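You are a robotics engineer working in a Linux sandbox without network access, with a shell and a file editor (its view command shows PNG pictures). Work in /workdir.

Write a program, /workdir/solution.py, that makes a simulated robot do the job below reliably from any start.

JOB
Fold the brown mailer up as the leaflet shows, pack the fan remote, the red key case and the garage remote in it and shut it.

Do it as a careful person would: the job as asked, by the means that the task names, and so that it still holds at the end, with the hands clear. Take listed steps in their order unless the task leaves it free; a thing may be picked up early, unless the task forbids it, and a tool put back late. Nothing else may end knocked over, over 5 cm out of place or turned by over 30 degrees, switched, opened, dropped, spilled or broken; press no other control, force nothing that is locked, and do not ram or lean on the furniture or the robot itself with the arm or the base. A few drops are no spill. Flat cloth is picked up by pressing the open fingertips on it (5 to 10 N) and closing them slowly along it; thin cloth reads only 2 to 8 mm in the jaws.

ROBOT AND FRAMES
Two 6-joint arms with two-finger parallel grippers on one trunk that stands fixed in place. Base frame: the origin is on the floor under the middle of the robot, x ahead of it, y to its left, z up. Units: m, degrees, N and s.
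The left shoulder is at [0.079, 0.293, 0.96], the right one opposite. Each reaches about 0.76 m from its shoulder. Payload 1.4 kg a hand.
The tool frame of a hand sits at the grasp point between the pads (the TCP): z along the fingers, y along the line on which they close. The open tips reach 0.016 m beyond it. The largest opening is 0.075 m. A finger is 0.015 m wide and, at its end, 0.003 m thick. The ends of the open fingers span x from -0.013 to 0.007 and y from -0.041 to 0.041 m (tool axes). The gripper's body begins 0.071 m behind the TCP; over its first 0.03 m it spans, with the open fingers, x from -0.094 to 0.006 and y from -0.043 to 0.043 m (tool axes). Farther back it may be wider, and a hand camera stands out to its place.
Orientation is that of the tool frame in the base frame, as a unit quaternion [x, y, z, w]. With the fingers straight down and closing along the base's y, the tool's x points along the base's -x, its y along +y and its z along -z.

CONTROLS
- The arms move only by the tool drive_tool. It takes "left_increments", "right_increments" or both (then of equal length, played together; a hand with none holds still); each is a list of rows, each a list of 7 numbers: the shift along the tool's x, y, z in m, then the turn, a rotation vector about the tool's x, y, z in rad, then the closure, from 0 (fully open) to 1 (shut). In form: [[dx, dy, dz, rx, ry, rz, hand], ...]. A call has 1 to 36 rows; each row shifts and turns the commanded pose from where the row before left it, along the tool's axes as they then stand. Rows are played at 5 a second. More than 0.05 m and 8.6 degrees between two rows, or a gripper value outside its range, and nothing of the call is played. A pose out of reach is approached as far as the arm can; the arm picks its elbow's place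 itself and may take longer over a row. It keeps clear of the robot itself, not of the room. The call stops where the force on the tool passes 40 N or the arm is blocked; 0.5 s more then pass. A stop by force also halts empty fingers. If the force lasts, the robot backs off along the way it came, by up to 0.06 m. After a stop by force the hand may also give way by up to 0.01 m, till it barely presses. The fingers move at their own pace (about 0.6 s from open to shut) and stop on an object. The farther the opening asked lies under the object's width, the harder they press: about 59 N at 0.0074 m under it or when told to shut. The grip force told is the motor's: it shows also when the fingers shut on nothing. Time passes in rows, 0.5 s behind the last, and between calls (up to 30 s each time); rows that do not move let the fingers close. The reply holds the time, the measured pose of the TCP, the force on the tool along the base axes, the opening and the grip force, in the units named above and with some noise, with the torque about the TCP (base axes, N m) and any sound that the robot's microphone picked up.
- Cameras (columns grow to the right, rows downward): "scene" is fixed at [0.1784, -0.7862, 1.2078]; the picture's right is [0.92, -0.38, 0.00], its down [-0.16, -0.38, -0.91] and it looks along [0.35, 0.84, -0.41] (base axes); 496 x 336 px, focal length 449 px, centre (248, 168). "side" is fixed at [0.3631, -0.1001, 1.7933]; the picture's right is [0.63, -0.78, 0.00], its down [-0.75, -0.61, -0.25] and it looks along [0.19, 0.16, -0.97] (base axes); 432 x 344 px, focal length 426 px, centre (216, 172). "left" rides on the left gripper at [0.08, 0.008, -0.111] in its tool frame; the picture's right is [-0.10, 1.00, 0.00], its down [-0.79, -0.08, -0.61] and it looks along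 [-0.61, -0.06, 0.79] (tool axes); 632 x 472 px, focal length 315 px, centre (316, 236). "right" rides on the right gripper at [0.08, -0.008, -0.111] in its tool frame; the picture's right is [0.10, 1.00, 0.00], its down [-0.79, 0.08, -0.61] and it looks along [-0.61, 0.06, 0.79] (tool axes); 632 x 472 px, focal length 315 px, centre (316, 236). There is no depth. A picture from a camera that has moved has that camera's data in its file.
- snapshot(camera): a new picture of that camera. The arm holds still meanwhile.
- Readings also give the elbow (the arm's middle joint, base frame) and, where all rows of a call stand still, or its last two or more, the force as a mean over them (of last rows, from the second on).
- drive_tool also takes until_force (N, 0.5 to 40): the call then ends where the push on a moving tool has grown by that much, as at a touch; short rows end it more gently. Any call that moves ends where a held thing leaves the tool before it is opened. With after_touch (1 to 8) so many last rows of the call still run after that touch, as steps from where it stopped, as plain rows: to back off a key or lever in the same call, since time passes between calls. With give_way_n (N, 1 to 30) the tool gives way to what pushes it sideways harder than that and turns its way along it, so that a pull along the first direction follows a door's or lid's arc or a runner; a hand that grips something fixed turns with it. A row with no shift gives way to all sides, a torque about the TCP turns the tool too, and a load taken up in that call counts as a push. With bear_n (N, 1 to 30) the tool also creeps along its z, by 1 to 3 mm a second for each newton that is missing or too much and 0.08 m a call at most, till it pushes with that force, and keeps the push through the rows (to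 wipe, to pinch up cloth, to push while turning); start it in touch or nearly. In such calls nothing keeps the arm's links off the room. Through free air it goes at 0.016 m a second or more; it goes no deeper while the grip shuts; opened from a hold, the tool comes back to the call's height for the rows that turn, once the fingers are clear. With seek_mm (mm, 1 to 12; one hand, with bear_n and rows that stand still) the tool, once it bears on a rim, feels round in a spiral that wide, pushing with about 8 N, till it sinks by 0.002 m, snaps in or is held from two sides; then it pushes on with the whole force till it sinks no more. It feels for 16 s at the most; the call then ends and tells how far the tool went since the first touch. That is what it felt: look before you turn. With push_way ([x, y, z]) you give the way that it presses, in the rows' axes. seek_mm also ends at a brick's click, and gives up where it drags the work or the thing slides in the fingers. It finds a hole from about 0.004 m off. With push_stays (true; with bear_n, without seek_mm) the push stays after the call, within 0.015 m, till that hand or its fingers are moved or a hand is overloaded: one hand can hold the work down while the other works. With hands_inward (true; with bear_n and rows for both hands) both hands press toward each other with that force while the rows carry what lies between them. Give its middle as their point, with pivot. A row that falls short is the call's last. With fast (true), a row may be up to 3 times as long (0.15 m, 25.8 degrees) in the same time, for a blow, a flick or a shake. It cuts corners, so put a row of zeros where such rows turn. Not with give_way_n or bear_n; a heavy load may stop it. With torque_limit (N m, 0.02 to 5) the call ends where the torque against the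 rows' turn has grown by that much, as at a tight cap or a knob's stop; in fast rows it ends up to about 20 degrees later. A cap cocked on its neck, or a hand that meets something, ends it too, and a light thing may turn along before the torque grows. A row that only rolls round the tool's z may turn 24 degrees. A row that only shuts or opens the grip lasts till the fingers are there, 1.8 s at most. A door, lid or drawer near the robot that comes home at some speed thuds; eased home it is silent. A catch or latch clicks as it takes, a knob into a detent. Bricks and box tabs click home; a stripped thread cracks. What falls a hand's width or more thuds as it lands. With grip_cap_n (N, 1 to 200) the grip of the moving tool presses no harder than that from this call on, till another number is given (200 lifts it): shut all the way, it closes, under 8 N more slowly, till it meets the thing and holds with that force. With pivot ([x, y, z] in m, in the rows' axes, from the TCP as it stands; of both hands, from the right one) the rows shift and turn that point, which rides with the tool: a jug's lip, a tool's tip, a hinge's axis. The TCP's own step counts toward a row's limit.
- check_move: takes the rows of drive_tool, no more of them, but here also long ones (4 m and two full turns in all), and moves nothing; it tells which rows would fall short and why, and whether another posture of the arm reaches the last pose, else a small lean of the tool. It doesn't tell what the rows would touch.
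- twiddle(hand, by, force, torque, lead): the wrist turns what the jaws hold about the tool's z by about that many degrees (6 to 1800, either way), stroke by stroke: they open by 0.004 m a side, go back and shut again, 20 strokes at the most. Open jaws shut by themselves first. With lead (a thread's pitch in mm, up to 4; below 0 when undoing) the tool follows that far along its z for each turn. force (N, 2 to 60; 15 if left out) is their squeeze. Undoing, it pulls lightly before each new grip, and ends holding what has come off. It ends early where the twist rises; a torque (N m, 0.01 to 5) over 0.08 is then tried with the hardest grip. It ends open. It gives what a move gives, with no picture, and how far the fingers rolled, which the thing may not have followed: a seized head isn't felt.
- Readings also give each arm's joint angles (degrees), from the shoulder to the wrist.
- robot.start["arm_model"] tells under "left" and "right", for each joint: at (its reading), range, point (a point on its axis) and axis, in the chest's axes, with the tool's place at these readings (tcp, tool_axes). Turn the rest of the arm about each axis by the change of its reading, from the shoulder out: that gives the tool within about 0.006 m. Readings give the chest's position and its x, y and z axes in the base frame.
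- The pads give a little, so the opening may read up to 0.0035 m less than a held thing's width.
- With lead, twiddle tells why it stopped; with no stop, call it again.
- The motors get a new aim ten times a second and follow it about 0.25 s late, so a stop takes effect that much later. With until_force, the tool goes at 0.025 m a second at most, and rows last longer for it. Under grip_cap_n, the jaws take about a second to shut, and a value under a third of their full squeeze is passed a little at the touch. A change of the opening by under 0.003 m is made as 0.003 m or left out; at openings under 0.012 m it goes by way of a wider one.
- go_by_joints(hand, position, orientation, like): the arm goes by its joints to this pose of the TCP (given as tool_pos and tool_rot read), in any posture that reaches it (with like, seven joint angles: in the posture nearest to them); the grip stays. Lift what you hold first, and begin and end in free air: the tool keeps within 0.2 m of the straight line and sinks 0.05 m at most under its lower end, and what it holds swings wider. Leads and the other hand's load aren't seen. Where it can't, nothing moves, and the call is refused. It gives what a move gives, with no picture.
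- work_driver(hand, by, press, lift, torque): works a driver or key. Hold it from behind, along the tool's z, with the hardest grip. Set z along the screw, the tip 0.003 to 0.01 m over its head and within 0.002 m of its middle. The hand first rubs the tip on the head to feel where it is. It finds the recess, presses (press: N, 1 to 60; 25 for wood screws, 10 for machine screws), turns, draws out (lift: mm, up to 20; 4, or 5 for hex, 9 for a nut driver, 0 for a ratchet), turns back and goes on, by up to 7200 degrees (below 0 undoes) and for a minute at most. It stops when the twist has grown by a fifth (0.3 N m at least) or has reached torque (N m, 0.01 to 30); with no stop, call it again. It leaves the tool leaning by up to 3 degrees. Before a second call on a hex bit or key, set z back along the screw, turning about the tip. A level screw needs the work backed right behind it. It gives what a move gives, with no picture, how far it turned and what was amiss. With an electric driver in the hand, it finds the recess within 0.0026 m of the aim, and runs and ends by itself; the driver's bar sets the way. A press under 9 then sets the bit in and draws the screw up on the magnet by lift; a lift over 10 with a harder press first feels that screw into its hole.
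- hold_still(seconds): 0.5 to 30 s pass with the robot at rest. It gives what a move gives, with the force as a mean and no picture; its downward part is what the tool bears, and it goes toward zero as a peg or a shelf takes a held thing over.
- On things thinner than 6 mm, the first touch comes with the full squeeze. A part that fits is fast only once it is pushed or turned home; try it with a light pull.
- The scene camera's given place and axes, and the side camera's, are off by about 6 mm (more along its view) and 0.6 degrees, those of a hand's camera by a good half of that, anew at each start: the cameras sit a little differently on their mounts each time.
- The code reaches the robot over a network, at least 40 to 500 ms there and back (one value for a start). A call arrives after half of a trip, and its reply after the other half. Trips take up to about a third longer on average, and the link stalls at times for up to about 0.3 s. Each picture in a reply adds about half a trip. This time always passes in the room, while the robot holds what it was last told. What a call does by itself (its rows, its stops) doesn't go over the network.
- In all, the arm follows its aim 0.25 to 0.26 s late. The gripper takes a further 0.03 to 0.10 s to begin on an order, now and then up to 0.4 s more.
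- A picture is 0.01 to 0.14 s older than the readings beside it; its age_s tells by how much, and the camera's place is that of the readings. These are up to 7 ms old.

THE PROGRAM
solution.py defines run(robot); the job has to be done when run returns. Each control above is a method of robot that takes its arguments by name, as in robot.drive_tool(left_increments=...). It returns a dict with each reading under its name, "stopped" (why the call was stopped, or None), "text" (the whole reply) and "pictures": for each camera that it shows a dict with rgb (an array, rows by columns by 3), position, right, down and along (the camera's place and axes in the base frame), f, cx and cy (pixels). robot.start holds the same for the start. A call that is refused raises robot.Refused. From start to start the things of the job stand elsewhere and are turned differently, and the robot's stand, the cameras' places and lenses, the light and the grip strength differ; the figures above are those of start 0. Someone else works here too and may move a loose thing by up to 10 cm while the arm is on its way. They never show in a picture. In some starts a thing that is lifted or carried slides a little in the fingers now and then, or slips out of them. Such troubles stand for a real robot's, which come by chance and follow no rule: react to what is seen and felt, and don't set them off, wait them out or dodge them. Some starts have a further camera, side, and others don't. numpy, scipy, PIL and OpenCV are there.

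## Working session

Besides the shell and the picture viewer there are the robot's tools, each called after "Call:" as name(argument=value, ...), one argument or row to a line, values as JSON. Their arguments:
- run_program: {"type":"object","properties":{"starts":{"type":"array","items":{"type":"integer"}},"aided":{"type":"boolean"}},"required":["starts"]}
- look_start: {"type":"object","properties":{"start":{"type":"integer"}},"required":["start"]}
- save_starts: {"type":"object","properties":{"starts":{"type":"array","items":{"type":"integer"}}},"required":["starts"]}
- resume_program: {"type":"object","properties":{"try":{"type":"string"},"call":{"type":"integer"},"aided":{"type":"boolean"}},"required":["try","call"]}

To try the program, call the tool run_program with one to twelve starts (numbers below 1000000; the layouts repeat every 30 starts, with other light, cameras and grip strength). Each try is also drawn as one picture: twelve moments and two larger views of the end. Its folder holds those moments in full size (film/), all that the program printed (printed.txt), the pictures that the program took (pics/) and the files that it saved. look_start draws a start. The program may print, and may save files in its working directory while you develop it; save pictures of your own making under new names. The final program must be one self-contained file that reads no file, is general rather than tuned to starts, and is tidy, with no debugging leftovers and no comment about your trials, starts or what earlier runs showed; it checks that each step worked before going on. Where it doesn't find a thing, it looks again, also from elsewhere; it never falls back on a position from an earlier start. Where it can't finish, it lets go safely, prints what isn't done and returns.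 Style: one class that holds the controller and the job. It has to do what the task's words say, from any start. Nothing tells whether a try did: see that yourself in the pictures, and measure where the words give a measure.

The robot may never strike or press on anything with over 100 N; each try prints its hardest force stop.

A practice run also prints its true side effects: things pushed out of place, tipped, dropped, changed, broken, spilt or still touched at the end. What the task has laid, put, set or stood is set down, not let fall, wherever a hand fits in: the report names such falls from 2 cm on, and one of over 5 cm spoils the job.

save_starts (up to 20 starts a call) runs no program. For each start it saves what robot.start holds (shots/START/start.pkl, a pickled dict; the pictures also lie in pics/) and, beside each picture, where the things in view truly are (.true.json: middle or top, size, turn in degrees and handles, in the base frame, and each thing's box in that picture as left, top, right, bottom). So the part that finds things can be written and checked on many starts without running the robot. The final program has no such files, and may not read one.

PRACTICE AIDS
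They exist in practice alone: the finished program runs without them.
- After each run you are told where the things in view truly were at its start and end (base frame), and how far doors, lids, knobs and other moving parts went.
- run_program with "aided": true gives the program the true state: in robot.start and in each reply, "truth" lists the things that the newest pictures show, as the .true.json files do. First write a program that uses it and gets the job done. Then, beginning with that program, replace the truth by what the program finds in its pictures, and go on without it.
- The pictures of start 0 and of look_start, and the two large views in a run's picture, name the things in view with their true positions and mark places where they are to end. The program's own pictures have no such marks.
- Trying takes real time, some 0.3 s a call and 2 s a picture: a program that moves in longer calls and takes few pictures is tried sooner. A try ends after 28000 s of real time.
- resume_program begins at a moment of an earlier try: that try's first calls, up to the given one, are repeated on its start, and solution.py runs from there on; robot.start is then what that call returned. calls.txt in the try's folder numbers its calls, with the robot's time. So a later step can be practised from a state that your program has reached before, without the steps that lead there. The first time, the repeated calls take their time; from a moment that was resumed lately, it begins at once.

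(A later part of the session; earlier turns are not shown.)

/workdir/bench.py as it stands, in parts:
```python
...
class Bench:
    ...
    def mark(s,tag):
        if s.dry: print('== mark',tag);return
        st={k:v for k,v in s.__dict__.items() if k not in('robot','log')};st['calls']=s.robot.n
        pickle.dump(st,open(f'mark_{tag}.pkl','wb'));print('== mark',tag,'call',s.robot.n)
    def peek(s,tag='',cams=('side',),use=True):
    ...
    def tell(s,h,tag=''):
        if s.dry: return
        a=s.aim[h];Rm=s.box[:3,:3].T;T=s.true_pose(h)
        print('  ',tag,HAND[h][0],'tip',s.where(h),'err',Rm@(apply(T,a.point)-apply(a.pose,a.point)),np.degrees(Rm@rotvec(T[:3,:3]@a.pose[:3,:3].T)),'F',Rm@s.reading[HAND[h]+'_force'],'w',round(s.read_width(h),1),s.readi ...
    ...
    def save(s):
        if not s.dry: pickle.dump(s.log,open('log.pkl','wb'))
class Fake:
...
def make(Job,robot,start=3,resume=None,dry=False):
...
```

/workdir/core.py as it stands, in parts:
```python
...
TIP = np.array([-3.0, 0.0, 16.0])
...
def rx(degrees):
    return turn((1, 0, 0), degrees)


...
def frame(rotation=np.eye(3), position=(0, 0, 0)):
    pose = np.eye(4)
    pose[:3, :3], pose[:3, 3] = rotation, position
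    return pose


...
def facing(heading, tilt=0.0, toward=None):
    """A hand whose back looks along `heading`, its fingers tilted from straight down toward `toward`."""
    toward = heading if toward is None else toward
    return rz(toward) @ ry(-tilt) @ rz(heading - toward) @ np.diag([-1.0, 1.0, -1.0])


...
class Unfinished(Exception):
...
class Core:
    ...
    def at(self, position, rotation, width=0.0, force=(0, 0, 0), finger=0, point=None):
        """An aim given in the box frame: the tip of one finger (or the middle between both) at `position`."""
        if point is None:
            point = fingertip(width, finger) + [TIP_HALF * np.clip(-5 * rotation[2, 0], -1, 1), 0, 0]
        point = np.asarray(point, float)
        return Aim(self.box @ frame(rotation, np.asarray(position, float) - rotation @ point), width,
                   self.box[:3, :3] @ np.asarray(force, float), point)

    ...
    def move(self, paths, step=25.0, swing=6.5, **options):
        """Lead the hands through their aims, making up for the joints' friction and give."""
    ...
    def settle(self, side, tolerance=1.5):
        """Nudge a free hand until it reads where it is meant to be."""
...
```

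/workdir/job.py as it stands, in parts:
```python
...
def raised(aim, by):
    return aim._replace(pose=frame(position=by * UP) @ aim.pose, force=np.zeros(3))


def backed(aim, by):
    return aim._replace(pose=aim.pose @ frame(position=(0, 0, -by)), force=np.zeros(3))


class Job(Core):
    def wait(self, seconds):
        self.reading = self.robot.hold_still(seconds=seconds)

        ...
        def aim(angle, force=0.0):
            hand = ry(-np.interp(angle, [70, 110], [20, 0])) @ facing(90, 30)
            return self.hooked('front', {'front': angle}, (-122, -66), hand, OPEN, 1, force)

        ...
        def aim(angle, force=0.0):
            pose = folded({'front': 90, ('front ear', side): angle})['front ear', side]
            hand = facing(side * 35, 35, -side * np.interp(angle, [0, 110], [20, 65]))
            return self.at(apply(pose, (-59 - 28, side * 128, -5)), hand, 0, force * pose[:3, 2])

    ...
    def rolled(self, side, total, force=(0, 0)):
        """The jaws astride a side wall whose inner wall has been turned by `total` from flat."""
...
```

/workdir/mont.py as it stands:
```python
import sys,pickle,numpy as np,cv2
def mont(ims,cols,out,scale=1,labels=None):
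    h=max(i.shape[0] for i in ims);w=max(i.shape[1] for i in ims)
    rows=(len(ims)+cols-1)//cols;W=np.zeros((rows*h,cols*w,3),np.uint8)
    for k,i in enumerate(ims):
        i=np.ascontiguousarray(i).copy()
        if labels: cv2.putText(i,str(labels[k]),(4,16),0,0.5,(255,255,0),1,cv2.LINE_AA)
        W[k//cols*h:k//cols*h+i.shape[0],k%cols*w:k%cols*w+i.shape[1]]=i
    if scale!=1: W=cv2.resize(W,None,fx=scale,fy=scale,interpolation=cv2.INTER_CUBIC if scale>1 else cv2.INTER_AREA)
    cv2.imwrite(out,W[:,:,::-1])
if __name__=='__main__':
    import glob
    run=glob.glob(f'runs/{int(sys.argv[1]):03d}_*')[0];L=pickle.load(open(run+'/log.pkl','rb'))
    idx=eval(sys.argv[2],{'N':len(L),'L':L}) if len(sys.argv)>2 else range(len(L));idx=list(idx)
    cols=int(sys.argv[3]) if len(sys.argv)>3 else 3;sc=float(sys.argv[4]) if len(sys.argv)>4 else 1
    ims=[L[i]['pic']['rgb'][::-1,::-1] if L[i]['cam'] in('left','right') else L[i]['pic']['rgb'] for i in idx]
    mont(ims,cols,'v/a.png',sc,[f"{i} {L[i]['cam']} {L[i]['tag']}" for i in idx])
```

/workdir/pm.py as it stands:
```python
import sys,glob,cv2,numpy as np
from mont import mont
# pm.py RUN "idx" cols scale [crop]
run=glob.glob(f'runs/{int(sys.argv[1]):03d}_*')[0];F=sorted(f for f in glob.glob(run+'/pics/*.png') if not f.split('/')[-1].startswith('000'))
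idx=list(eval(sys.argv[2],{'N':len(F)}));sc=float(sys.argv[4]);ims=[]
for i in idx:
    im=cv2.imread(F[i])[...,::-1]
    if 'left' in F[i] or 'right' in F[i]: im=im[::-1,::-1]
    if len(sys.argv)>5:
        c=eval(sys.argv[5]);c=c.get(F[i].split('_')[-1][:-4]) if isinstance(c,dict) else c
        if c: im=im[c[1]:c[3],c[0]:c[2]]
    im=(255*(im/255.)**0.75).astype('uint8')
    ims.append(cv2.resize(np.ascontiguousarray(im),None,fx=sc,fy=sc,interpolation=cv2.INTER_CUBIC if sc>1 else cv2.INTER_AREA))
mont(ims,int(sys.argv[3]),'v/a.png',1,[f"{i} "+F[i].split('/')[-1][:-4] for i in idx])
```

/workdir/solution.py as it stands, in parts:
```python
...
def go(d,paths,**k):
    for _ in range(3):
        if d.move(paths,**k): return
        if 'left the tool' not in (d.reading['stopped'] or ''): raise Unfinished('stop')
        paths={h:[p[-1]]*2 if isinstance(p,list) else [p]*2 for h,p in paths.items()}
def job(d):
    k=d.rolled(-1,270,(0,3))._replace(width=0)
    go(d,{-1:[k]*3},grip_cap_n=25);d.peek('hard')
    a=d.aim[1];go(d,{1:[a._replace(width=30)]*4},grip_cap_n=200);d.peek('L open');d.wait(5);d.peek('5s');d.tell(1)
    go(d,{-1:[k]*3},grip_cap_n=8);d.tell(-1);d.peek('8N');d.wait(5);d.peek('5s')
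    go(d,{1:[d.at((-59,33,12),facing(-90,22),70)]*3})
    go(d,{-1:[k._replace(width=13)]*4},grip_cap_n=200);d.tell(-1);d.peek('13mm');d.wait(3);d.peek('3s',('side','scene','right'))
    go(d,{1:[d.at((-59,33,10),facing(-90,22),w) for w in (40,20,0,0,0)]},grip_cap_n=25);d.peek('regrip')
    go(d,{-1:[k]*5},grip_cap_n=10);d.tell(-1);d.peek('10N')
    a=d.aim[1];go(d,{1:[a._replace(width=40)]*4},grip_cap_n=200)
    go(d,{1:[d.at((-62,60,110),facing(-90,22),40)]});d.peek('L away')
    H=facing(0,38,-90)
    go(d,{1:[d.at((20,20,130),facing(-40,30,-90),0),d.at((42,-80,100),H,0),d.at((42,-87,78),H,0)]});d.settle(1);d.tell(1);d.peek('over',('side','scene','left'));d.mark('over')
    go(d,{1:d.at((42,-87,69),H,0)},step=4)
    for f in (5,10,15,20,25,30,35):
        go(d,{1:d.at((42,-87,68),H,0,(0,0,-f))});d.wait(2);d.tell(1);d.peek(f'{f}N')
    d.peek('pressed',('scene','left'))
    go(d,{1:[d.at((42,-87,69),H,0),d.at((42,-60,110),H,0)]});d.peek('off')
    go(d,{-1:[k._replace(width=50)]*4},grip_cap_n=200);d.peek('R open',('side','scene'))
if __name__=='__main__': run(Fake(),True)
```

```bash
cd /workdir && python3 - <<'E'
s=open('solution.py').read()
s=s.replace("a=d.aim[1];go(d,{1:[a._replace(width=30)]*4},grip_cap_n=200);d.peek('L open')","d.tell(1);go(d,{1:[raised(d.aim[1],2)]*2});d.tell(1);a=d.aim[1];go(d,{1:[a._replace(width=30)]*6});d.peek('L open')")
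s=s.replace("a=d.aim[1];go(d,{1:[a._replace(width=40)]*4},grip_cap_n=200)","a=d.aim[1];go(d,{1:[a._replace(width=40)]*6})")
s=s.replace("go(d,{-1:[k._replace(width=13)]*4},grip_cap_n=200)","go(d,{-1:[k._replace(width=13)]*6})").replace("go(d,{-1:[k._replace(width=50)]*4},grip_cap_n=200)","go(d,{-1:[k._replace(width=50)]*8})")
open('solution.py','w').write(s)
E
cat runs/034_start3/calls.txt | tail -5 | cut -c1-400; python3 solution.py | grep -E "Err"
```

```text
198 364.7 s snapshot
199 365.1 s snapshot
200 366.7 s drive_tool
201 366.9 s snapshot
202 368.1 s drive_tool
```

Call:
resume_program(
  try="032_start3",
  call=199,
  aided=true,
)

```text
start 3: the program crashed; ended at 396 s after 19 calls; force stops 0; side effects: parcel right side is still touched; parcel right inner is still touched; picture: runs/035_start3/film.png
truly, at the start (base frame, m): brown mailer middle [0.422, -0.046, 0.741], turned -88.0 degrees; fan remote middle [0.529, 0.18, 0.748], turned -78.0 degrees; brown mailer inside top [0.426, -0.046, 0.743], turned -88.0 degrees; red key case middle [0.342, -0.4, 0.748], turned 69.0 degrees; garage remote middle [0.316, 0.246, 0.748], turned 164.0 degrees; brown mailer right front ear middle [0.337, -0.165, 0.741], turned to -0.0 degrees (shut 90.0, open 0.0); brown mailer front wall middle [0.332, -0.049, 0.741], turned to 0.0 degrees (shut 90.0, open 0.0); brown mailer left front ear middle [0.328, 0.067, 0.741], turned to -0.0 degrees (shut 90.0, open 0.0); brown mailer right outer wall middle [0.427, -0.171, 0.741], turned to -0.0 degrees (shut 90.0, open 0.0); brown mailer right wall top middle [0.428, -0.206, 0.741], turned to 0.0 degrees (shut 90.0, open 0.0); brown mailer left wall top middle [0.416, 0.114, 0.741], turned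 to 0.0 degrees (shut 90.0, open 0.0); brown mailer left outer wall middle [0.417, 0.079, 0.741], turned to -0.0 degrees (shut 90.0, open 0.0); brown mailer left inner wall middle [0.415, 0.148, 0.741], turned to 0.0 degrees (shut 90.0, open 0.0); brown mailer right inner wall middle [0.429, -0.24, 0.741], turned to 0.0 degrees (shut 90.0, open 0.0); brown mailer right back ear middle [0.515, -0.159, 0.741], turned to 0.0 degrees (shut 90.0, open 0.0); brown mailer back wall middle [0.513, -0.042, 0.741], turned to -0.0 degrees (shut 90.0, open 0.0)
truly, at the end (base frame, m): brown mailer middle [0.427, -0.036, 0.742], turned -87.0 degrees; fan remote middle [0.531, 0.181, 0.748], turned -78.0 degrees; brown mailer inside top [0.431, -0.036, 0.743], turned -87.0 degrees; red key case middle [0.342, -0.4, 0.748], turned 69.0 degrees; garage remote middle [0.316, 0.246, 0.748], turned 164.0 degrees; brown mailer right inner wall middle [0.432, -0.121, 0.777], turned to 121.3 degrees (shut 90.0, open 0.0); brown mailer right outer wall middle [0.432, -0.129, 0.773], turned to 90.4 degrees (shut 90.0, open 0.0); brown mailer right wall top middle [0.432, -0.126, 0.807], turned to 54.7 degrees (shut 90.0, open 0.0); brown mailer right front ear middle [0.395, -0.128, 0.775], turned to 89.9 degrees (shut 90.0, open 0.0); brown mailer front wall middle [0.364, -0.04, 0.772], turned to 83.1 degrees (shut 90.0, open 0.0); brown mailer left front ear middle [0.358, 0.077, 0.771], turned to 0.2 degrees (shut 90.0, open 0.0); brown mailer right back ear middle [0.519, -0.147, 0.755], turned to 3.4 degrees (shut 90.0, open 0.0); brown mailer left outer wall middle [0.42, 0.089, 0.742], turned to 0.0 degrees (shut 90.0, open 0.0); brown mailer back wall middle [0.515, -0.031,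 0.754], turned to 23.5 degrees (shut 90.0, open 0.0); brown mailer left wall top middle [0.418, 0.124, 0.742], turned to -0.0 degrees (shut 90.0, open 0.0); brown mailer left back ear middle [0.507, 0.085, 0.754], turned to -0.0 degrees (shut 90.0, open 0.0)
truly, parts that move: brown mailer right front ear turns from 90 (shut) to 0 (open) degrees: -0 at the start, -0 to 90 on the way, 89.9 at the end; brown mailer front wall turns from 90 (shut) to 0 (open) degrees: 0 at the start, 0 to 87.8 on the way, 83.1 at the end; brown mailer left front ear turns from 90 (shut) to 0 (open) degrees: -0 at the start, -0 to 0.2 on the way, 0.2 at the end; brown mailer right outer wall turns from 90 (shut) to 0 (open) degrees: -0 at the start, -0 to 90.5 on the way, 90.4 at the end; brown mailer right wall top turns from 90 (shut) to 0 (open) degrees: 0 at the start, 0 to 57.9 on the way, 54.7 at the end; brown mailer left wall top turns from 90 (shut) to 0 (open) degrees: 0 at the start, 0 to 0 on the way, -0 at the end; brown mailer left outer wall turns from 90 (shut) to 0 (open) degrees: -0 at the start, -0 to -0 on the way, 0 at the end; brown mailer left inner wall turns from 90 (shut) to 0 (open) degrees: 0 at the start, 0 to 0 on the way, -0 at the end
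  [0] hard t 366.6 FW88 BW24 RFE90 RBE3 RO90 RT56 RI123 | ([0.428, -0.034, 0.741], 3.0, 0)
    l tip [-62.   45.9   8.2] err [7.  2.2 6.2] [-0.1 -1.1  1.8] F [-0.7  1.8 19.3] w 2.6 27.4
  WARN 202 HANDS 15 ('w2', 'w2')
    l tip [-61.2  44.8  10. ] err [7.8 1.1 6. ] [-0.4 -1.2  1.9] F [0.  0.4 3. ] w 2.6 27.7
  WARN 203 HANDS 15 ('w2', 'w2')
  [1] L open t 371.0 FW88 BW24 RFE90 RBE3 RO90 RT57 RI122 | ([0.428, -0.034, 0.742], 3.0, 0)
  [2] 5s t 377.2 FW88 BW24 RFE90 RBE3 RO90 RT58 RI122 | ([0.428, -0.034, 0.741], 3.0, 0)
    l tip [-62.   44.1   9.9] err [7.  0.4 5.9] [-0.7 -1.1  1.2] F [-0.1  0.9 -0.5] w 29.6 0.2
  WARN 207 HANDS 15 ('w2', 'w2')
    r tip [ -0.8 -84.2  23.7] err [-0.8 -0.9  0.9] [-0.8  0.5  0. ] F [-1.3 -0.4  5.6] w 8.5 24.6
  [3] 8N t 378.9 FW88 BW24 RFE90 RBE3 RO90 RT58 RI122 | ([0.428, -0.034, 0.741], 3.0, 0)
  [4] 5s t 385.1 FW88 BW24 RFE90 RBE3 RO90 RT58 RI122 | ([0.428, -0.034, 0.741], 3.0, 0)
  WARN 211 HANDS 0 ('w2', 'w2')
  WARN 212 HANDS 0 ('w2', 'w2')
    r tip [ -1.9 -84.5  21.6] err [-1.9 -1.2 -1.2] [-1.1  0.7 -0. ] F [-1.1 -1.2  2. ] w 11.1 3.2
  [5] 13mm t 389.3 FW83 BW24 RFE90 RBE3 RO90 RT55 RI121 | ([0.427, -0.036, 0.742], 3.0, 0)
  [8] 3s t 393.4 FW83 BW24 RFE90 RBE3 RO90 RT54 RI121 | ([0.427, -0.036, 0.741], 3.0, 0)
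  WARN 218 HANDS -1 ('w2', 'w2')
  ! 218 left hand out of reach, approached as far as the arm can: row 1 (row 1: the arm would meet the other arm; short by 0.003 m and 1.0 degrees)
Traceback (most recent call last):
  File "solution.py", line 6, in run
    try: job(d)
         ~~~^^^
  File "solution.py", line 20, in job
    go(d,{1:[d.at((-59,33,10),facing(-90,22),w) for w in (40,20,0,0,0)]},grip_cap_n=25);d.peek('regrip')
    ~~^^^^^^^^^^^^^^^^^^^^^^^^^^^^^^^^^^^^^^^^^^^^^^^^^^^^^^^^^^^^^^^^^^^^^^^^^^^^^^^^^
  File "solution.py", line 11, in go
    if 'left the tool' not in (d.reading['stopped'] or ''): raise Unfinished('stop')
                                                            ^^^^^^^^^^^^^^^^^^^^^^^^
core.Unfinished: stop
```

```bash
cd /workdir && cat > solution.py <<'E'
import sys; sys.path.insert(0,'/workdir')
from bench import *
from job import *
def run(robot,dry=False):
    d=make(Job,robot,3,resume=(32,'rolled'),dry=dry)
    try: job(d)
    finally: d.save()
def go(d,paths,**k):
    for _ in range(3):
        if d.move(paths,**k): return
        if 'left the tool' not in (d.reading['stopped'] or ''): raise Unfinished('stop')
        paths={h:[p[-1]]*2 if isinstance(p,list) else [p]*2 for h,p in paths.items()}
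def job(d):
    k=d.rolled(-1,270,(0,3))._replace(width=0)
    go(d,{-1:[k]*3},grip_cap_n=25)
    go(d,{1:[raised(d.aim[1],2)]*2});a=d.aim[1];go(d,{1:[a._replace(width=30)]*6})
    go(d,{1:[d.at((-62,70,110),facing(-90,22),30)]})
    k=d.at((-20,-84,22),facing(0,30),13,(0,0,-2),1)
    go(d,{-1:[d.aim[-1]._replace(width=15)]*4});go(d,{-1:[k._replace(width=15),k,k,k]},step=5);d.tell(-1);d.peek('L away')
    H=facing(0,38,-90)
    go(d,{1:[d.at((20,20,130),facing(-40,30,-90),0),d.at((42,-80,100),H,0),d.at((42,-87,78),H,0)]},grip_cap_n=200);d.settle(1);d.tell(1);d.peek('over',('side','scene','left'));d.mark('over')
    go(d,{1:d.at((42,-87,69),H,0)},step=4)
    try:
      for f in (5,10,15,20,25,30,35):
        go(d,{1:d.at((42,-87,68),H,0,(0,0,-f))});d.wait(2);d.tell(1);d.peek(f'{f}N')
    except Unfinished: pass
    d.peek('pressed',('side','scene','left'))
    go(d,{1:[d.at((42,-87,69),H,0),d.at((42,-60,110),H,0)]});d.peek('off')
    go(d,{-1:[k._replace(width=50)]*8});d.peek('R open',('side','scene'))
if __name__=='__main__': run(Fake(),True)
E
python3 solution.py | grep -E "HANDS|UNREACH|LIMIT|PLATF|TABLE|Err" | cut -c1-60
```

```text
  WARN 201 touch l FW -1 fing+1; touch r RFE -1 fing-1; touc
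  WARN 202 HANDS 15 ('w2', 'w2'); touch r RFE -1 fing-1; tou
  WARN 203 HANDS 14 ('w2', 'w2'); touch r RFE -1 fing-1; tou
```

Call:
resume_program(
  try="032_start3",
  call=199,
  aided=true,
)

```text
start 3: the program ran to its end; ended at 428 s after 44 calls; force stops 0; side effects: parcel right side is still touched; parcel right inner is still touched; picture: runs/036_start3/film.png
truly, at the start (base frame, m): brown mailer middle [0.422, -0.046, 0.741], turned -88.0 degrees; fan remote middle [0.529, 0.18, 0.748], turned -78.0 degrees; brown mailer inside top [0.426, -0.046, 0.743], turned -88.0 degrees; red key case middle [0.342, -0.4, 0.748], turned 69.0 degrees; garage remote middle [0.316, 0.246, 0.748], turned 164.0 degrees; brown mailer right front ear middle [0.337, -0.165, 0.741], turned to -0.0 degrees (shut 90.0, open 0.0); brown mailer front wall middle [0.332, -0.049, 0.741], turned to 0.0 degrees (shut 90.0, open 0.0); brown mailer left front ear middle [0.328, 0.067, 0.741], turned to -0.0 degrees (shut 90.0, open 0.0); brown mailer right outer wall middle [0.427, -0.171, 0.741], turned to -0.0 degrees (shut 90.0, open 0.0); brown mailer right wall top middle [0.428, -0.206, 0.741], turned to 0.0 degrees (shut 90.0, open 0.0); brown mailer left wall top middle [0.416, 0.114, 0.741], turned to 0.0 degrees (shut 90.0, open 0.0); brown mailer left outer wall middle [0.417, 0.079, 0.741], turned to -0.0 degrees (shut 90.0, open 0.0); brown mailer left inner wall middle [0.415, 0.148, 0.741], turned to 0.0 degrees (shut 90.0, open 0.0); brown mailer right inner wall middle [0.429, -0.24, 0.741], turned to 0.0 degrees (shut 90.0, open 0.0); brown mailer right back ear middle [0.515, -0.159, 0.741], turned to 0.0 degrees (shut 90.0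, open 0.0); brown mailer back wall middle [0.513, -0.042, 0.741], turned to -0.0 degrees (shut 90.0, open 0.0)
truly, at the end (base frame, m): brown mailer middle [0.407, -0.069, 0.742], turned -85.0 degrees; fan remote middle [0.531, 0.181, 0.748], turned -78.0 degrees; brown mailer inside top [0.411, -0.068, 0.743], turned -85.0 degrees; red key case middle [0.342, -0.4, 0.748], turned 69.0 degrees; garage remote middle [0.316, 0.246, 0.748], turned 164.0 degrees; brown mailer right inner wall middle [0.414, -0.139, 0.787], turned to 99.6 degrees (shut 90.0, open 0.0); brown mailer right outer wall middle [0.416, -0.163, 0.773], turned to 88.0 degrees (shut 90.0, open 0.0); brown mailer right front ear middle [0.377, -0.162, 0.776], turned to 89.0 degrees (shut 90.0, open 0.0); brown mailer right wall top middle [0.416, -0.162, 0.807], turned to 39.2 degrees (shut 90.0, open 0.0); brown mailer front wall middle [0.343, -0.075, 0.772], turned to 78.9 degrees (shut 90.0, open 0.0); brown mailer right back ear middle [0.504, -0.176, 0.755], turned to 3.4 degrees (shut 90.0, open 0.0); brown mailer back wall middle [0.495, -0.061, 0.754], turned to 23.4 degrees (shut 90.0, open 0.0); brown mailer lid middle [0.577, -0.053, 0.788], turned to -1.1 degrees (shut 90.0, open 0.0); brown mailer left back ear middle [0.483, 0.055, 0.753], turned to -0.0 degrees (shut 90.0, open 0.0); brown mailer right lid wing middle [0.587, -0.158, 0.789], turned to -0.0 degrees (shut 90.0, open 0.0); brown mailer left outer wall middle [0.396, 0.056, 0.742], turned to 0.0 degrees (shut 90.0, open 0.0)
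truly, parts that move: brown mailer right front ear turns from 90 (shut) to 0 (open) degrees: -0 at the start, -0 to 90 on the way, 89 at the end; brown mailer front wall turns from 90 (shut) to 0 (open) degrees: 0 at the start, 0 to 87.8 on the way, 78.9 at the end; brown mailer left front ear turns from 90 (shut) to 0 (open) degrees: -0 at the start, -0 to 0.2 on the way, 0.2 at the end; brown mailer right outer wall turns from 90 (shut) to 0 (open) degrees: -0 at the start, -0 to 90.5 on the way, 88 at the end; brown mailer right wall top turns from 90 (shut) to 0 (open) degrees: 0 at the start, 0 to 57.3 on the way, 39.2 at the end; brown mailer left wall top turns from 90 (shut) to 0 (open) degrees: 0 at the start, 0 to 0 on the way, -0 at the end; brown mailer left outer wall turns from 90 (shut) to 0 (open) degrees: -0 at the start, -0 to 0.1 on the way, 0 at the end; brown mailer left inner wall turns from 90 (shut) to 0 (open) degrees: 0 at the start, 0 to 0 on the way, 0 at the end
 ('w2', 'w2')
  WARN 203 HANDS 14 ('w2', 'w2')
    r tip [-27.4 -87.   14.7] err [-7.4 -3.  -7.3] [-0.5  1.6 -0.3] F [ 2.4  0.5 -0.9] w 12.6 2.3
  [0] L away t 377.6 FW82 BW23 RFE90 RBE3 RO90 RT55 RI121 | ([0.408, -0.042, 0.742], 1.0, 0)
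  WARN 207 HANDS 10 ('plate', 'w2')
    l tip [ 44.9 -84.3  76.5] err [ 2.9  2.7 -1.5] [ 0.3 -0.3  0.6] F [-1.7  7.5 -2.1] w 0.0 41.0
  [3] over t 385.5 FW82 BW23 LID-1 RFE90 RBE3 RO90 RT56 RI120 | ([0.407, -0.051, 0.741], 2.0, 0)
== mark over call 213
  WARN 214 HANDS 12 ('boom', 'plate')
  WARN 215 HANDS 11 ('boom', 'plate')
    l tip [ 41.5 -72.9  48.3] err [ -0.5  14.1 -19.7] [3.7 0.5 1.1] F [1.3 1.3 2.5] w 0.0 40.8
  [4] 5N t 392.3 FW82 BW23 LID-1 RFE90 RBE3 RO90 RT56 RI120 | ([0.405, -0.051, 0.741], 1.0, 0)
  WARN 218 HANDS 12 ('boom', 'plate')
    l tip [ 23.  -55.4  10.3] err [-19.   31.6 -57.7] [9.6 3.6 0.7] F [-2.5  2.2  0.9] w 0.0 41.1
  [5] 10N t 396.8 FW82 BW23 LID-1 RFE90 RBE3 RO90 RT56 RI120 | ([0.404, -0.049, 0.742], 1.0, 0)
  WARN 221 HANDS 13 ('boom', 'plate')
    l tip [ 24.5 -48.5   3.1] err [-17.5  38.5 -64.9] [11.   3.6  1.3] F [ 4.3 -4.3  4.6] w 0.0 40.9
  [6] 15N t 401.1 FW82 BW23 LID-1 RFE90 RBE3 RO90 RT56 RI120 | ([0.404, -0.048, 0.741], 1.0, 0)
  WARN 224 HANDS 14 ('boom', 'plate')
    l tip [ 23.8 -47.8   1.4] err [-18.2  39.2 -66.6] [11.5  3.5  0.8] F [ 3.6 -4.2  9.4] w 0.0 41.0
  [7] 20N t 405.5 FW82 BW23 LID-1 RFE90 RBE3 RO90 RT56 RI120 | ([0.404, -0.048, 0.741], 1.0, 0)
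  WARN 227 HANDS 15 ('boom', 'plate')
    l tip [ 22.5 -46.7  -0. ] err [-19.5  40.3 -68. ] [11.6  3.5  0.8] F [-1.8 -0.4 13.8] w 0.0 41.1
  [8] 25N t 409.9 FW82 BW23 LID-1 RFE90 RBE3 RO90 RT56 RI120 | ([0.404, -0.048, 0.741], 1.0, 0)
  WARN 230 HANDS 15 ('boom', 'plate')
    l tip [ 21.8 -45.8  -1.2] err [-20.2  41.2 -69.2] [12.   3.6  0.7] F [-0.1 -1.  18.3] w 0.0 40.7
  [9] 30N t 414.4 FW82 BW23 LID-1 RFE90 RBE3 RO90 RT56 RI120 | ([0.404, -0.048, 0.741], 1.0, 0)
  WARN 233 HANDS 15 ('boom', 'plate')
    l tip [ 20.1 -43.7  -4. ] err [-21.9  43.3 -72. ] [12.4  4.   0.7] F [-0.3 -1.9 23. ] w 0.0 41.3
  [10] 35N t 418.7 FW82 BW23 LID-1 RFE90 RBE3 RO90 RT56 RI120 | ([0.404, -0.048, 0.741], 1.0, 0)
  [13] pressed t 418.7 FW82 BW23 LID-1 RFE90 RBE3 RO90 RT56 RI120 | ([0.404, -0.048, 0.741], 1.0, 0)
  WARN 239 HANDS 15 ('boom', 'plate')
  [14] off t 423.9 FW82 BW23 LID-1 RFE90 RBE3 RO90 RT56 RI120 | ([0.41, -0.045, 0.745], 1.0, 3)
  [16] R open t 426.9 FW79 BW23 LID-1 RFE89 RBE3 RO88 RT39 RI100 | ([0.407, -0.069, 0.742], 5.0, 0)
```

```bash
cd /workdir && cat > solution.py <<'E'
import sys; sys.path.insert(0,'/workdir')
from bench import *
from job import *
def run(robot,dry=False):
    d=make(Job,robot,3,resume=(32,'rolled'),dry=dry)
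    try: job(d)
    finally: d.save()
def go(d,paths,**k):
    for _ in range(3):
        if d.move(paths,**k): return
        if 'left the tool' not in (d.reading['stopped'] or ''): raise Unfinished('stop')
        paths={h:[p[-1]]*2 if isinstance(p,list) else [p]*2 for h,p in paths.items()}
def job(d):
    s=-1
    def notch(z,lean,w,push=3,down=0):
        H=rx(-lean*s)@facing(0,0 if lean>30 else 25-25*lean/30)
        return d.at((0,s*94.7,z),H,w,(0,-s*push,-down),point=TIP+[0,s*w/2,0])
    go(d,{-1:[raised(d.aim[-1],0)._replace(width=20)]*5},grip_cap_n=25)
    go(d,{-1:[notch(25,0,30,2),notch(35,20,50),notch(55,45,50,4),notch(63,50,30,4)]},step=8,swing=4);d.tell(-1);d.peek('up')
    go(d,{-1:[notch(63,50,20,4),notch(63,50,13,4),notch(63,50,13,4),notch(63,50,13,4)]});d.tell(-1);d.peek('notch',('side','scene','right'));d.mark('notch')
    try:
      for f in (5,10,15,20,25,30,35):
        go(d,{-1:notch(61-f/10,50,13,4+f/10,f)});d.wait(2);d.tell(-1);d.peek(f'{f}N')
    except Unfinished: pass
    d.peek('pressed',('side','scene','right'))
    go(d,{-1:[notch(62,50,13,4),backed(notch(62,50,13),30)]});d.peek('off',('side','scene'))
if __name__=='__main__': run(Fake(),True)
E
python3 solution.py | grep -E "HANDS|UNREACH|LIMIT|PLATF|TABLE|Err" | cut -c1-60
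```

```text
  WARN 201 HANDS 4 ('w2', 'w2'); touch l FW -1 fing+1; touch
```

Call:
resume_program(
  try="032_start3",
  call=199,
  aided=true,
)

```text
start 3: the program ran to its end; ended at 413 s after 35 calls; force stops 0; side effects: parcel front is still touched; picture: runs/037_start3/film.png
truly, at the start (base frame, m): brown mailer middle [0.422, -0.046, 0.741], turned -88.0 degrees; fan remote middle [0.529, 0.18, 0.748], turned -78.0 degrees; brown mailer inside top [0.426, -0.046, 0.743], turned -88.0 degrees; red key case middle [0.342, -0.4, 0.748], turned 69.0 degrees; garage remote middle [0.316, 0.246, 0.748], turned 164.0 degrees; brown mailer right front ear middle [0.337, -0.165, 0.741], turned to -0.0 degrees (shut 90.0, open 0.0); brown mailer front wall middle [0.332, -0.049, 0.741], turned to 0.0 degrees (shut 90.0, open 0.0); brown mailer left front ear middle [0.328, 0.067, 0.741], turned to -0.0 degrees (shut 90.0, open 0.0); brown mailer right outer wall middle [0.427, -0.171, 0.741], turned to -0.0 degrees (shut 90.0, open 0.0); brown mailer right wall top middle [0.428, -0.206, 0.741], turned to 0.0 degrees (shut 90.0, open 0.0); brown mailer left wall top middle [0.416, 0.114, 0.741], turned to 0.0 degrees (shut 90.0, open 0.0); brown mailer left outer wall middle [0.417, 0.079, 0.741], turned to -0.0 degrees (shut 90.0, open 0.0); brown mailer left inner wall middle [0.415, 0.148, 0.741], turned to 0.0 degrees (shut 90.0, open 0.0); brown mailer right inner wall middle [0.429, -0.24, 0.741], turned to 0.0 degrees (shut 90.0, open 0.0); brown mailer right back ear middle [0.515, -0.159, 0.741], turned to 0.0 degrees (shut 90.0, open 0.0); brown mailer back wall middle [0.513, -0.042, 0.741], turned to -0.0 degrees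 (shut 90.0, open 0.0)
truly, at the end (base frame, m): brown mailer middle [0.428, -0.034, 0.742], turned -87.0 degrees; fan remote middle [0.531, 0.181, 0.748], turned -78.0 degrees; brown mailer inside top [0.432, -0.034, 0.743], turned -87.0 degrees; red key case middle [0.342, -0.4, 0.748], turned 69.0 degrees; garage remote middle [0.316, 0.246, 0.748], turned 164.0 degrees; brown mailer right inner wall middle [0.433, -0.143, 0.814], turned to 75.3 degrees (shut 90.0, open 0.0); brown mailer right wall top middle [0.434, -0.168, 0.794], turned to 19.8 degrees (shut 90.0, open 0.0); brown mailer front wall middle [0.368, -0.037, 0.773], turned to 87.8 degrees (shut 90.0, open 0.0); brown mailer left front ear middle [0.363, 0.079, 0.772], turned to 0.2 degrees (shut 90.0, open 0.0); brown mailer right outer wall middle [0.433, -0.147, 0.766], turned to 51.2 degrees (shut 90.0, open 0.0); brown mailer right front ear middle [0.399, -0.128, 0.773], turned to 85.0 degrees (shut 90.0, open 0.0); brown mailer left outer wall middle [0.423, 0.091, 0.742], turned to 0.0 degrees (shut 90.0, open 0.0); brown mailer right back ear middle [0.52, -0.146, 0.755], turned to 3.4 degrees (shut 90.0, open 0.0); brown mailer left wall top middle [0.421, 0.126, 0.742], turned to -0.0 degrees (shut 90.0, open 0.0); brown mailer back wall middle [0.516, -0.03, 0.754], turned to 23.6 degrees (shut 90.0, open 0.0); brown mailer left inner wall middle [0.42, 0.16, 0.742], turned to -0.0 degrees (shut 90.0, open 0.0)
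truly, parts that move: brown mailer right front ear turns from 90 (shut) to 0 (open) degrees: -0 at the start, -0 to 90 on the way, 85 at the end; brown mailer front wall turns from 90 (shut) to 0 (open) degrees: 0 at the start, 0 to 87.8 on the way, 87.8 at the end; brown mailer left front ear turns from 90 (shut) to 0 (open) degrees: -0 at the start, -0 to 0.2 on the way, 0.2 at the end; brown mailer right outer wall turns from 90 (shut) to 0 (open) degrees: -0 at the start, -0 to 90.5 on the way, 51.2 at the end; brown mailer right wall top turns from 90 (shut) to 0 (open) degrees: 0 at the start, 0 to 45.5 on the way, 19.8 at the end; brown mailer left wall top turns from 90 (shut) to 0 (open) degrees: 0 at the start, 0 to 0 on the way, -0 at the end; brown mailer left outer wall turns from 90 (shut) to 0 (open) degrees: -0 at the start, -0 to -0 on the way, 0 at the end; brown mailer left inner wall turns from 90 (shut) to 0 (open) degrees: 0 at the start, 0 to 0 on the way, -0 at the end
  WARN 201 HANDS 4 ('w2', 'w2')
    r tip [ -0.3 -92.1  63. ] err [-0.3  2.6 -0. ] [0.7 0.3 0.1] F [-6.1 -1.6  1.7] w 29.6 0.7
  [0] up t 371.6 FW88 BW24 RFE90 RBE3 RO90 RT21 RI75 | ([0.428, -0.034, 0.742], 3.0, 0)
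    r tip [  0.1 -91.7  64. ] err [0.1 3.  1. ] [0.5 0.2 0. ] F [-3.5 -2.   1.8] w 12.9 0.6
  [3] notch t 373.6 FW88 BW24 RFE90 RBE3 RO90 RT21 RI75 | ([0.428, -0.033, 0.742], 3.0, 0)
== mark notch call 206
    r tip [  0.  -92.   60.3] err [ 0.   2.7 -0.2] [0.5 0.2 0.2] F [-0.4 -3.7  4.6] w 13.3 2.7
  [4] 5N t 378.8 FW88 BW24 RFE90 RBE3 RO90 RT24 RI81 | ([0.428, -0.033, 0.741], 3.0, 0)
    r tip [ -0.3 -92.7  57. ] err [-0.3  2.  -3. ] [ 0.1 -0.1  0.3] F [ 0.3 -2.9  8.4] w 13.7 3.4
  [5] 10N t 383.1 FW88 BW24 RFE90 RBE3 RO90 RT28 RI96 | ([0.428, -0.033, 0.741], 3.0, 0)
    r tip [ -0.3 -92.5  54.4] err [-0.3  2.2 -5.1] [-0.3 -0.   0.3] F [-0.  -4.4 13.6] w 14.1 6.2
  [6] 15N t 387.5 FW88 BW24 RFE90 RBE3 RO90 RT32 RI99 | ([0.428, -0.033, 0.741], 3.0, 0)
    r tip [ -0.7 -93.   52.4] err [-0.7  1.7 -6.6] [-0.4 -0.1  0.4] F [-0.9 -3.2 16.9] w 14.8 9.1
  [7] 20N t 391.8 FW88 BW24 RFE90 RBE3 RO90 RT38 RI100 | ([0.428, -0.033, 0.741], 3.0, 0)
    r tip [ -1.  -92.7  50.1] err [-1.   2.  -8.4] [-0.6 -0.1  0.4] F [ 0. -5. 22.] w 15.2 17.1
  [8] 25N t 396.7 FW88 BW24 RFE90 RBE3 RO90 RT42 RI106 | ([0.428, -0.033, 0.741], 3.0, 0)
    r tip [ -2.8 -93.   47.8] err [ -2.8   1.7 -10.2] [-0.7  0.2  0.4] F [ 0.4 -5.4 27.3] w 15.2 16.6
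  [9] 30N t 401.0 FW88 BW24 RFE90 RBE3 RO90 RT42 RI107 | ([0.428, -0.033, 0.741], 3.0, 0)
    r tip [ -4.1 -93.2  45.7] err [ -4.1   1.5 -11.8] [-0.9  0.5  0.6] F [ 2.6 -5.2 30.4] w 15.2 16.0
  [10] 35N t 405.4 FW88 BW24 RFE90 RBE3 RO90 RT43 RI108 | ([0.428, -0.033, 0.741], 3.0, 0)
  [13] pressed t 405.4 FW88 BW24 RFE90 RBE3 RO90 RT43 RI108 | ([0.428, -0.033, 0.741], 3.0, 0)
  STOP 231 stopped in row 14 (right hand): the held thing left the tool; the commanded pose is now the measured one
  [15] off t 412.2 FW88 BW24 RFE85 RBE3 RO51 RT20 RI75 | ([0.428, -0.034, 0.742], 3.0, 0)
```

```bash
cd /workdir && python3 pm.py 37 "[2,3,12,13]" 2 2.4 "{'scene':(110,90,330,270),'right':(200,80,420,260)}"
```

```text
(no output)
```

View /workdir/v/a.png

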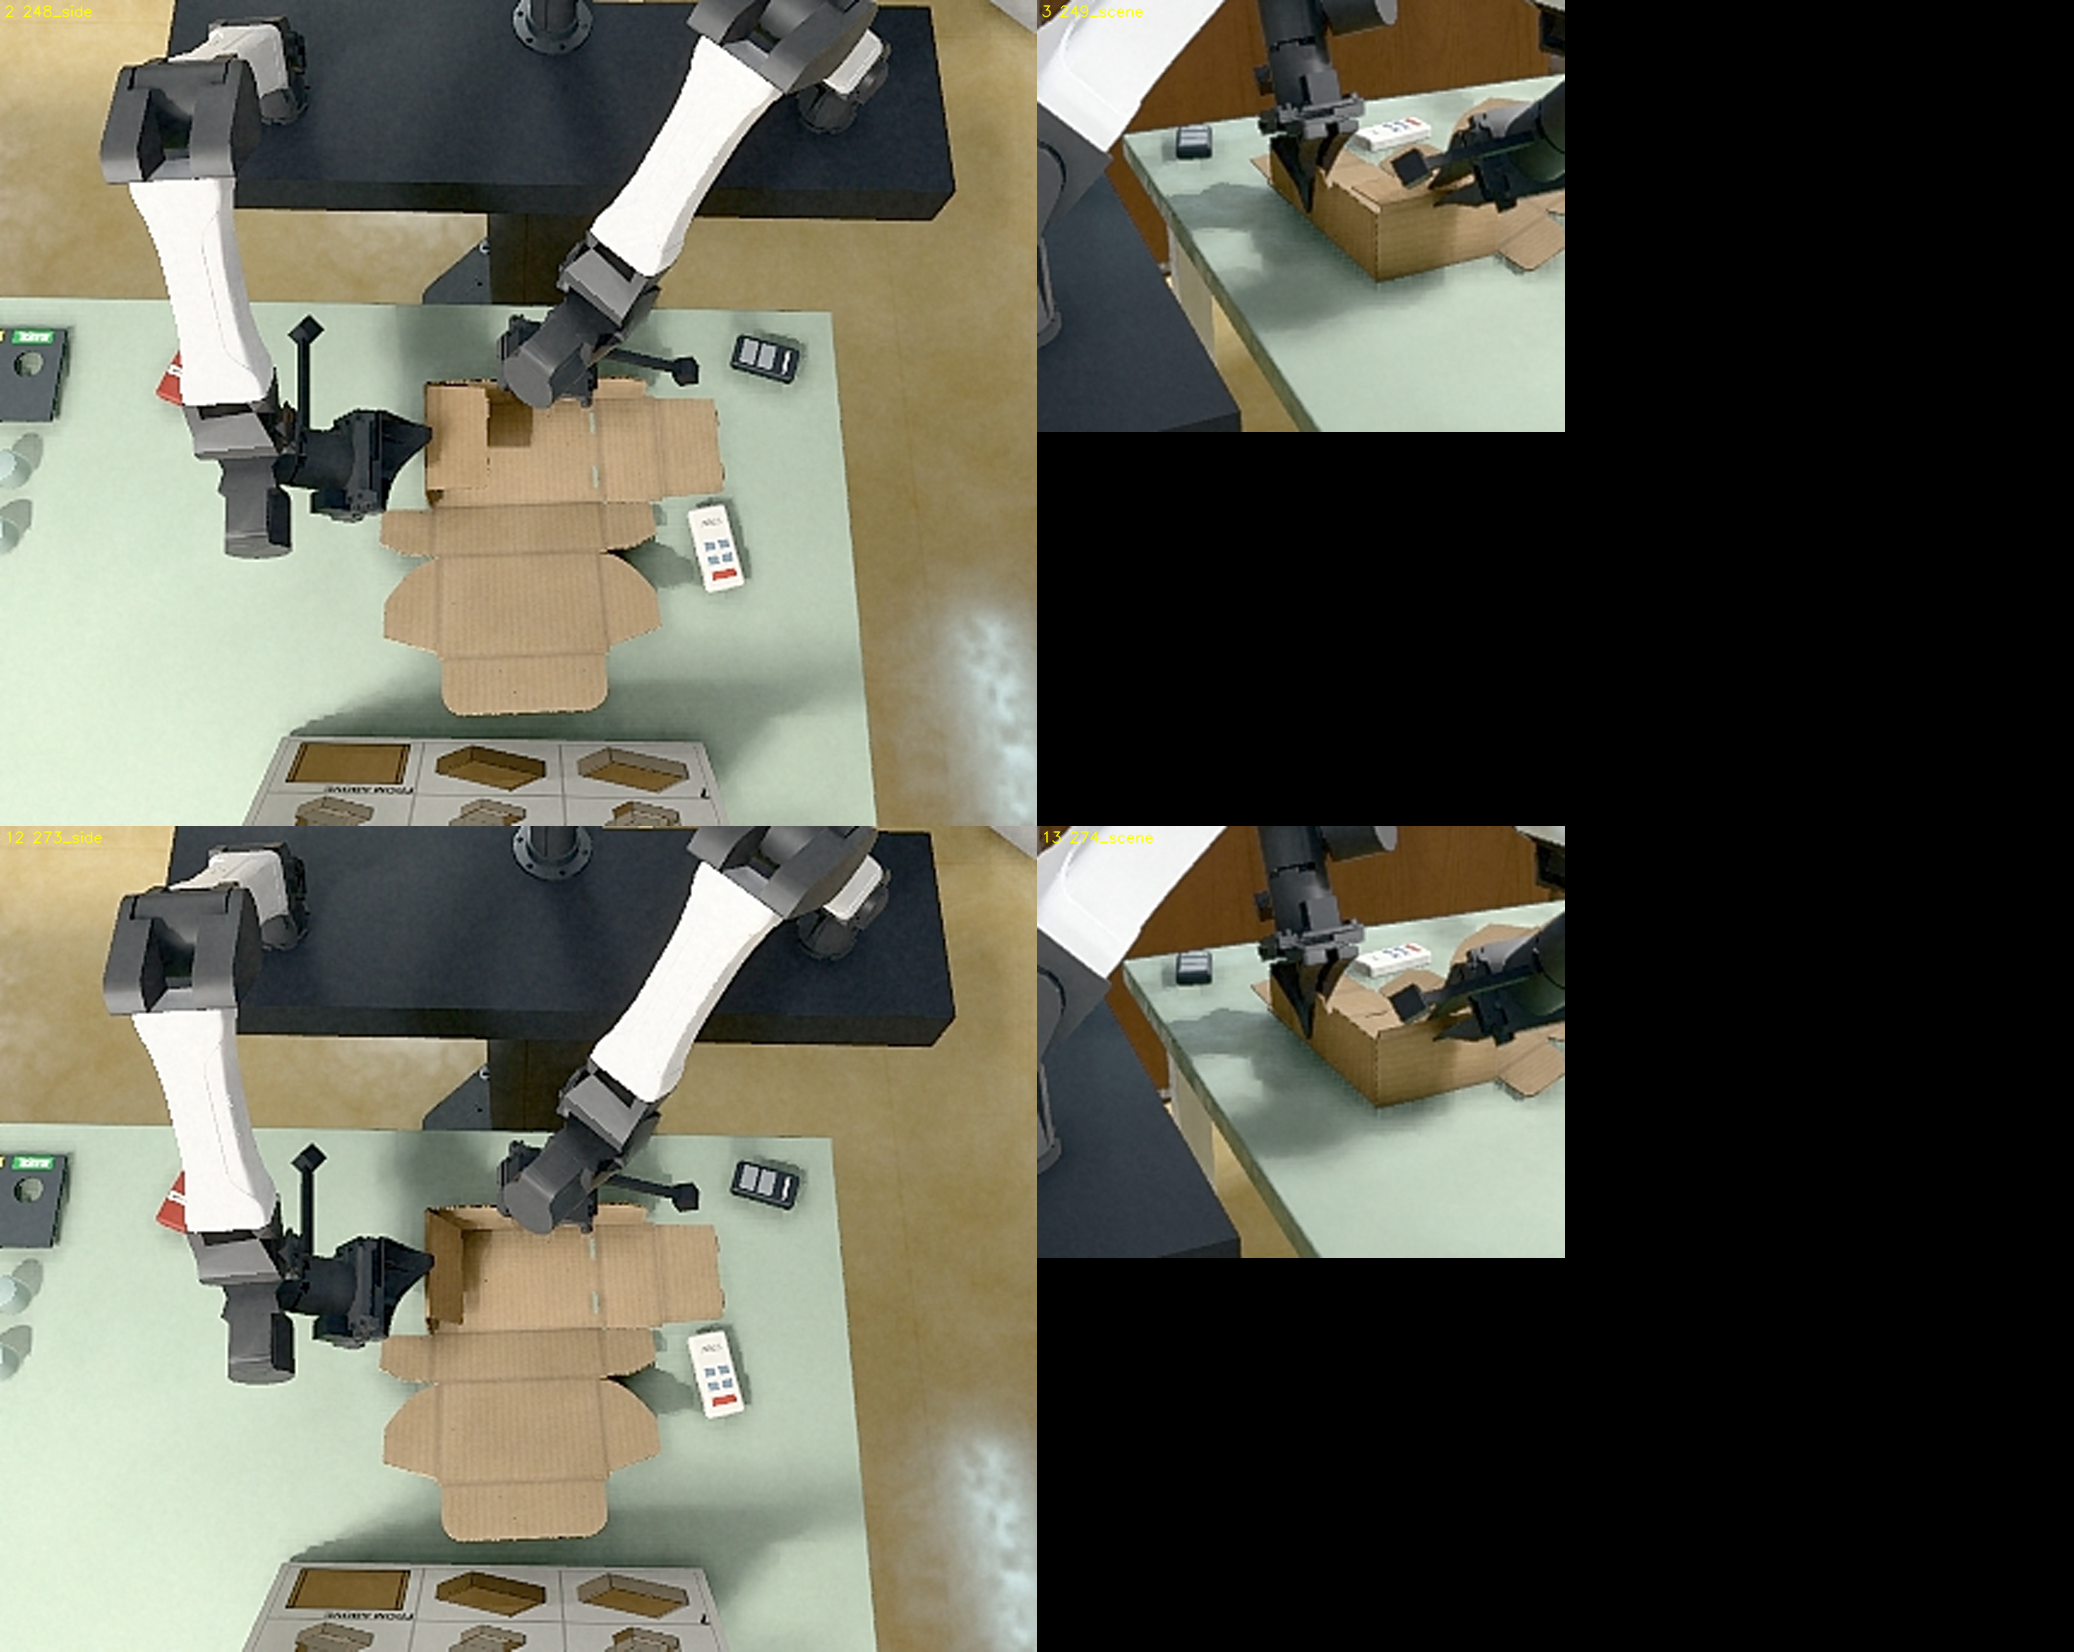

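```bash
cd /workdir && ls runs/032_start3; cat runs/032_start3/solution.py 2>/dev/null | head -40; grep -v WARN runs/032_start3/printed.txt | cut -c1-150
python3 - <<'E'
s=open('pm.py').read()
s=s.replace("if not f.split('/')[-1].startswith('000'))","if not f.split('/')[-1].startswith('000'))\nimport pickle,os\nif os.path.exists(run+'/log.pkl'): F=F[-len(pickle.load(open(run+'/log.pkl','rb'))):]")
open('pm.py','w').write(s)
E
```

```text
calls.txt
film
film.png
log.pkl
mark_rolled.pkl
mark_side2.pkl
pics
printed.txt
solution.py
import sys; sys.path.insert(0,'/workdir')
from bench import *
from job import *
def run(robot,dry=False):
    d=make(Job,robot,3,resume=(31,'side1'),dry=dry)
    try: job(d)
    finally: d.save()
def job(d):
    d.raise_side(-1)
    if d.dry: d.angles.update({('outer',-1):55,('top',-1):10})
    d.look('side');d.mark('side2')
    if d.angles['outer',-1]<35: return
    k=d.rolled(-1,120)
    d.move({-1:[k._replace(pose=frame(position=(0,-70,20))@k.pose),k._replace(pose=frame(position=(0,-60,0))@k.pose),k]},grip_cap_n=15)
    d.note('120',True)
    for a,b in ((120,180),(180,225),(225,270)):
        d.move({-1:[d.rolled(-1,c,(2,3)) for c in np.linspace(a,b,7)]},step=6,swing=4);d.tell(-1);d.note(f'{b}',True)
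    k=d.rolled(-1,270,(0,3))._replace(width=0)
    d.move({-1:[k]*4});d.tell(-1);d.note('shut',True);d.mark('rolled')
    d.move({-1:[k._replace(force=np.array([0,0,-15.]))]*3});d.tell(-1);d.note('press',True)
    d.move({-1:[k._replace(width=60)]*5});d.withdraw(-1);d.note('free',True)
if __name__=='__main__': run(Fake(),True)
    lifted  [1]  t 334.0 FW88 BW24 RFE75 RBE3 RO7 RT7 RI38 | ([0.421, -0.044, 0.742], -1.0, 0)
    lifted  [3]  t 337.3 FW87 BW24 RFE82 RBE3 RO37 RT3 RI26 | ([0.423, -0.041, 0.741], 1.0, 0)
    pushed  [5]  t 345.9 FW87 BW24 RFE90 RBE3 RO90 RT1 RI25 | ([0.428, -0.034, 0.741], 3.0, 0)
  [6] side t 348.7 FW87 BW24 RFE84 RBE3 RO50 RT1 RI25 | ([0.428, -0.034, 0.742], 3.0, 0)
== mark side2 call 184
    120  [8]  t 351.1 FW88 BW24 RFE89 RBE3 RO89 RT3 RI28 | ([0.428, -0.034, 0.742], 3.0, 0)
    r tip [ -2.3 -46.2  68.9] err [-2.3  0.3 -3.6] [-0.3  0.7  0.2] F [ 0.2 -0.3  0.5] w 52.9 0.7
    180  [10]  t 356.0 FW88 BW24 RFE90 RBE3 RO90 RT14 RI85 | ([0.428, -0.034, 0.742], 3.0, 0)
    r tip [ -1.4 -53.8  39.2] err [-1.4  1.3 -0.6] [0.3 0.6 0.2] F [-2.  -3.3  3.6] w 38.9 0.6
    225  [12]  t 359.0 FW88 BW24 RFE90 RBE3 RO90 RT12 RI123 | ([0.428, -0.034, 0.741], 3.0, 0)
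    r tip [ -1.1 -76.   26.2] err [-1.1  7.3  3.4] [1.  0.2 0.5] F [-0.5 -1.2  5.6] w 21.8 9.8
    270  [14]  t 362.1 FW88 BW24 RFE90 RBE3 RO90 RT29 RI134 | ([0.428, -0.034, 0.741], 3.0, 0)
    r tip [ -0.6 -81.6  24.9] err [-0.6  1.7  2.1] [-0.3  0.5  0.2] F [-0.8  0.   6.6] w 14.4 8.9
    shut  [16]  t 364.5 FW88 BW24 RFE90 RBE3 RO90 RT46 RI127 | ([0.428, -0.034, 0.741], 3.0, 0)
== mark rolled call 199
    r tip [ -2.7 -84.2  20.3] err [-2.7 -0.9 -2.5] [-0.7  1.1  0.1] F [-0.3  0.3 14.4] w 8.9 9.4
    press  [18]  t 367.2 FW88 BW24 RFE90 RBE3 RO90 RT59 RI120 | ([0.428, -0.034, 0.741], 3.0, 0)
    free  [20]  t 372.2 FW88 BW24 RFE85 RBE3 RO51 RT29 RI75 | ([0.427, -0.039, 0.742], 1.0, 0)
```

```bash
cd /workdir && cat >> bench.py <<'E'
def go(d,paths,**k):
    for _ in range(3):
        if d.move(paths,**k): return
        if 'left the tool' not in (d.reading['stopped'] or ''): raise Unfinished('stop')
        paths={h:[p[-1]]*2 if isinstance(p,list) else [p]*2 for h,p in paths.items()}
E
cat > solution.py <<'E'
import sys; sys.path.insert(0,'/workdir')
from bench import *
from job import *
def run(robot,dry=False):
    d=make(Job,robot,3,resume=(32,'side2'),dry=dry)
    try: job(d)
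    finally: d.save()
def job(d):
    s=-1
    def pad(X,z,lean,push=3,down=0):
        H=rx(-lean*s)@facing(0,25);w=min(62,(X+1.5)/np.cos(np.radians(lean)))
        return d.at((0,s*(93.2-X),z),H,w,(0,-s*push,-down),point=TIP+[5.5,-s*w/2,0])
    k=d.rolled(-1,120)
    go(d,{-1:[k._replace(pose=frame(position=(0,-70,20))@k.pose),k._replace(pose=frame(position=(0,-60,0))@k.pose),k]},grip_cap_n=200)
    go(d,{-1:[pad(20,85,65),pad(13,76,70,4),pad(11.5,71,73,4,2)]},step=5,swing=3);d.tell(-1);d.peek('on',('side','scene'))
    try:
      for f in (5,10,15,20,25,30):
        go(d,{-1:pad(11.5,68-f/6,73,4+f/5,f)});d.wait(2);d.tell(-1);d.peek(f'{f}N')
    except Unfinished: pass
    d.wait(3);d.peek('pressed',('side','scene'))
    go(d,{-1:[pad(11.5,69,73,4),pad(20,85,65)]});d.peek('off');d.mark('creased')
    go(d,{-1:[d.rolled(-1,c,(2,3)) for c in np.linspace(160,270,10)]},step=12,swing=7,grip_cap_n=25);d.tell(-1);d.peek('270')
    k=d.rolled(-1,270,(0,3))._replace(width=0)
    go(d,{-1:[k]*4});d.tell(-1);d.peek('shut')
    go(d,{-1:[k._replace(force=np.array([0,0,-20.]))]*3});d.tell(-1);d.peek('press')
    go(d,{-1:[k._replace(width=60)]*7});d.peek('free',('side','scene'))
if __name__=='__main__': run(Fake(),True)
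E
python3 solution.py | grep -E "HANDS|UNREACH|LIMIT|PLATF|TABLE|Err" | cut -c1-60
```

```text
(no output)
```

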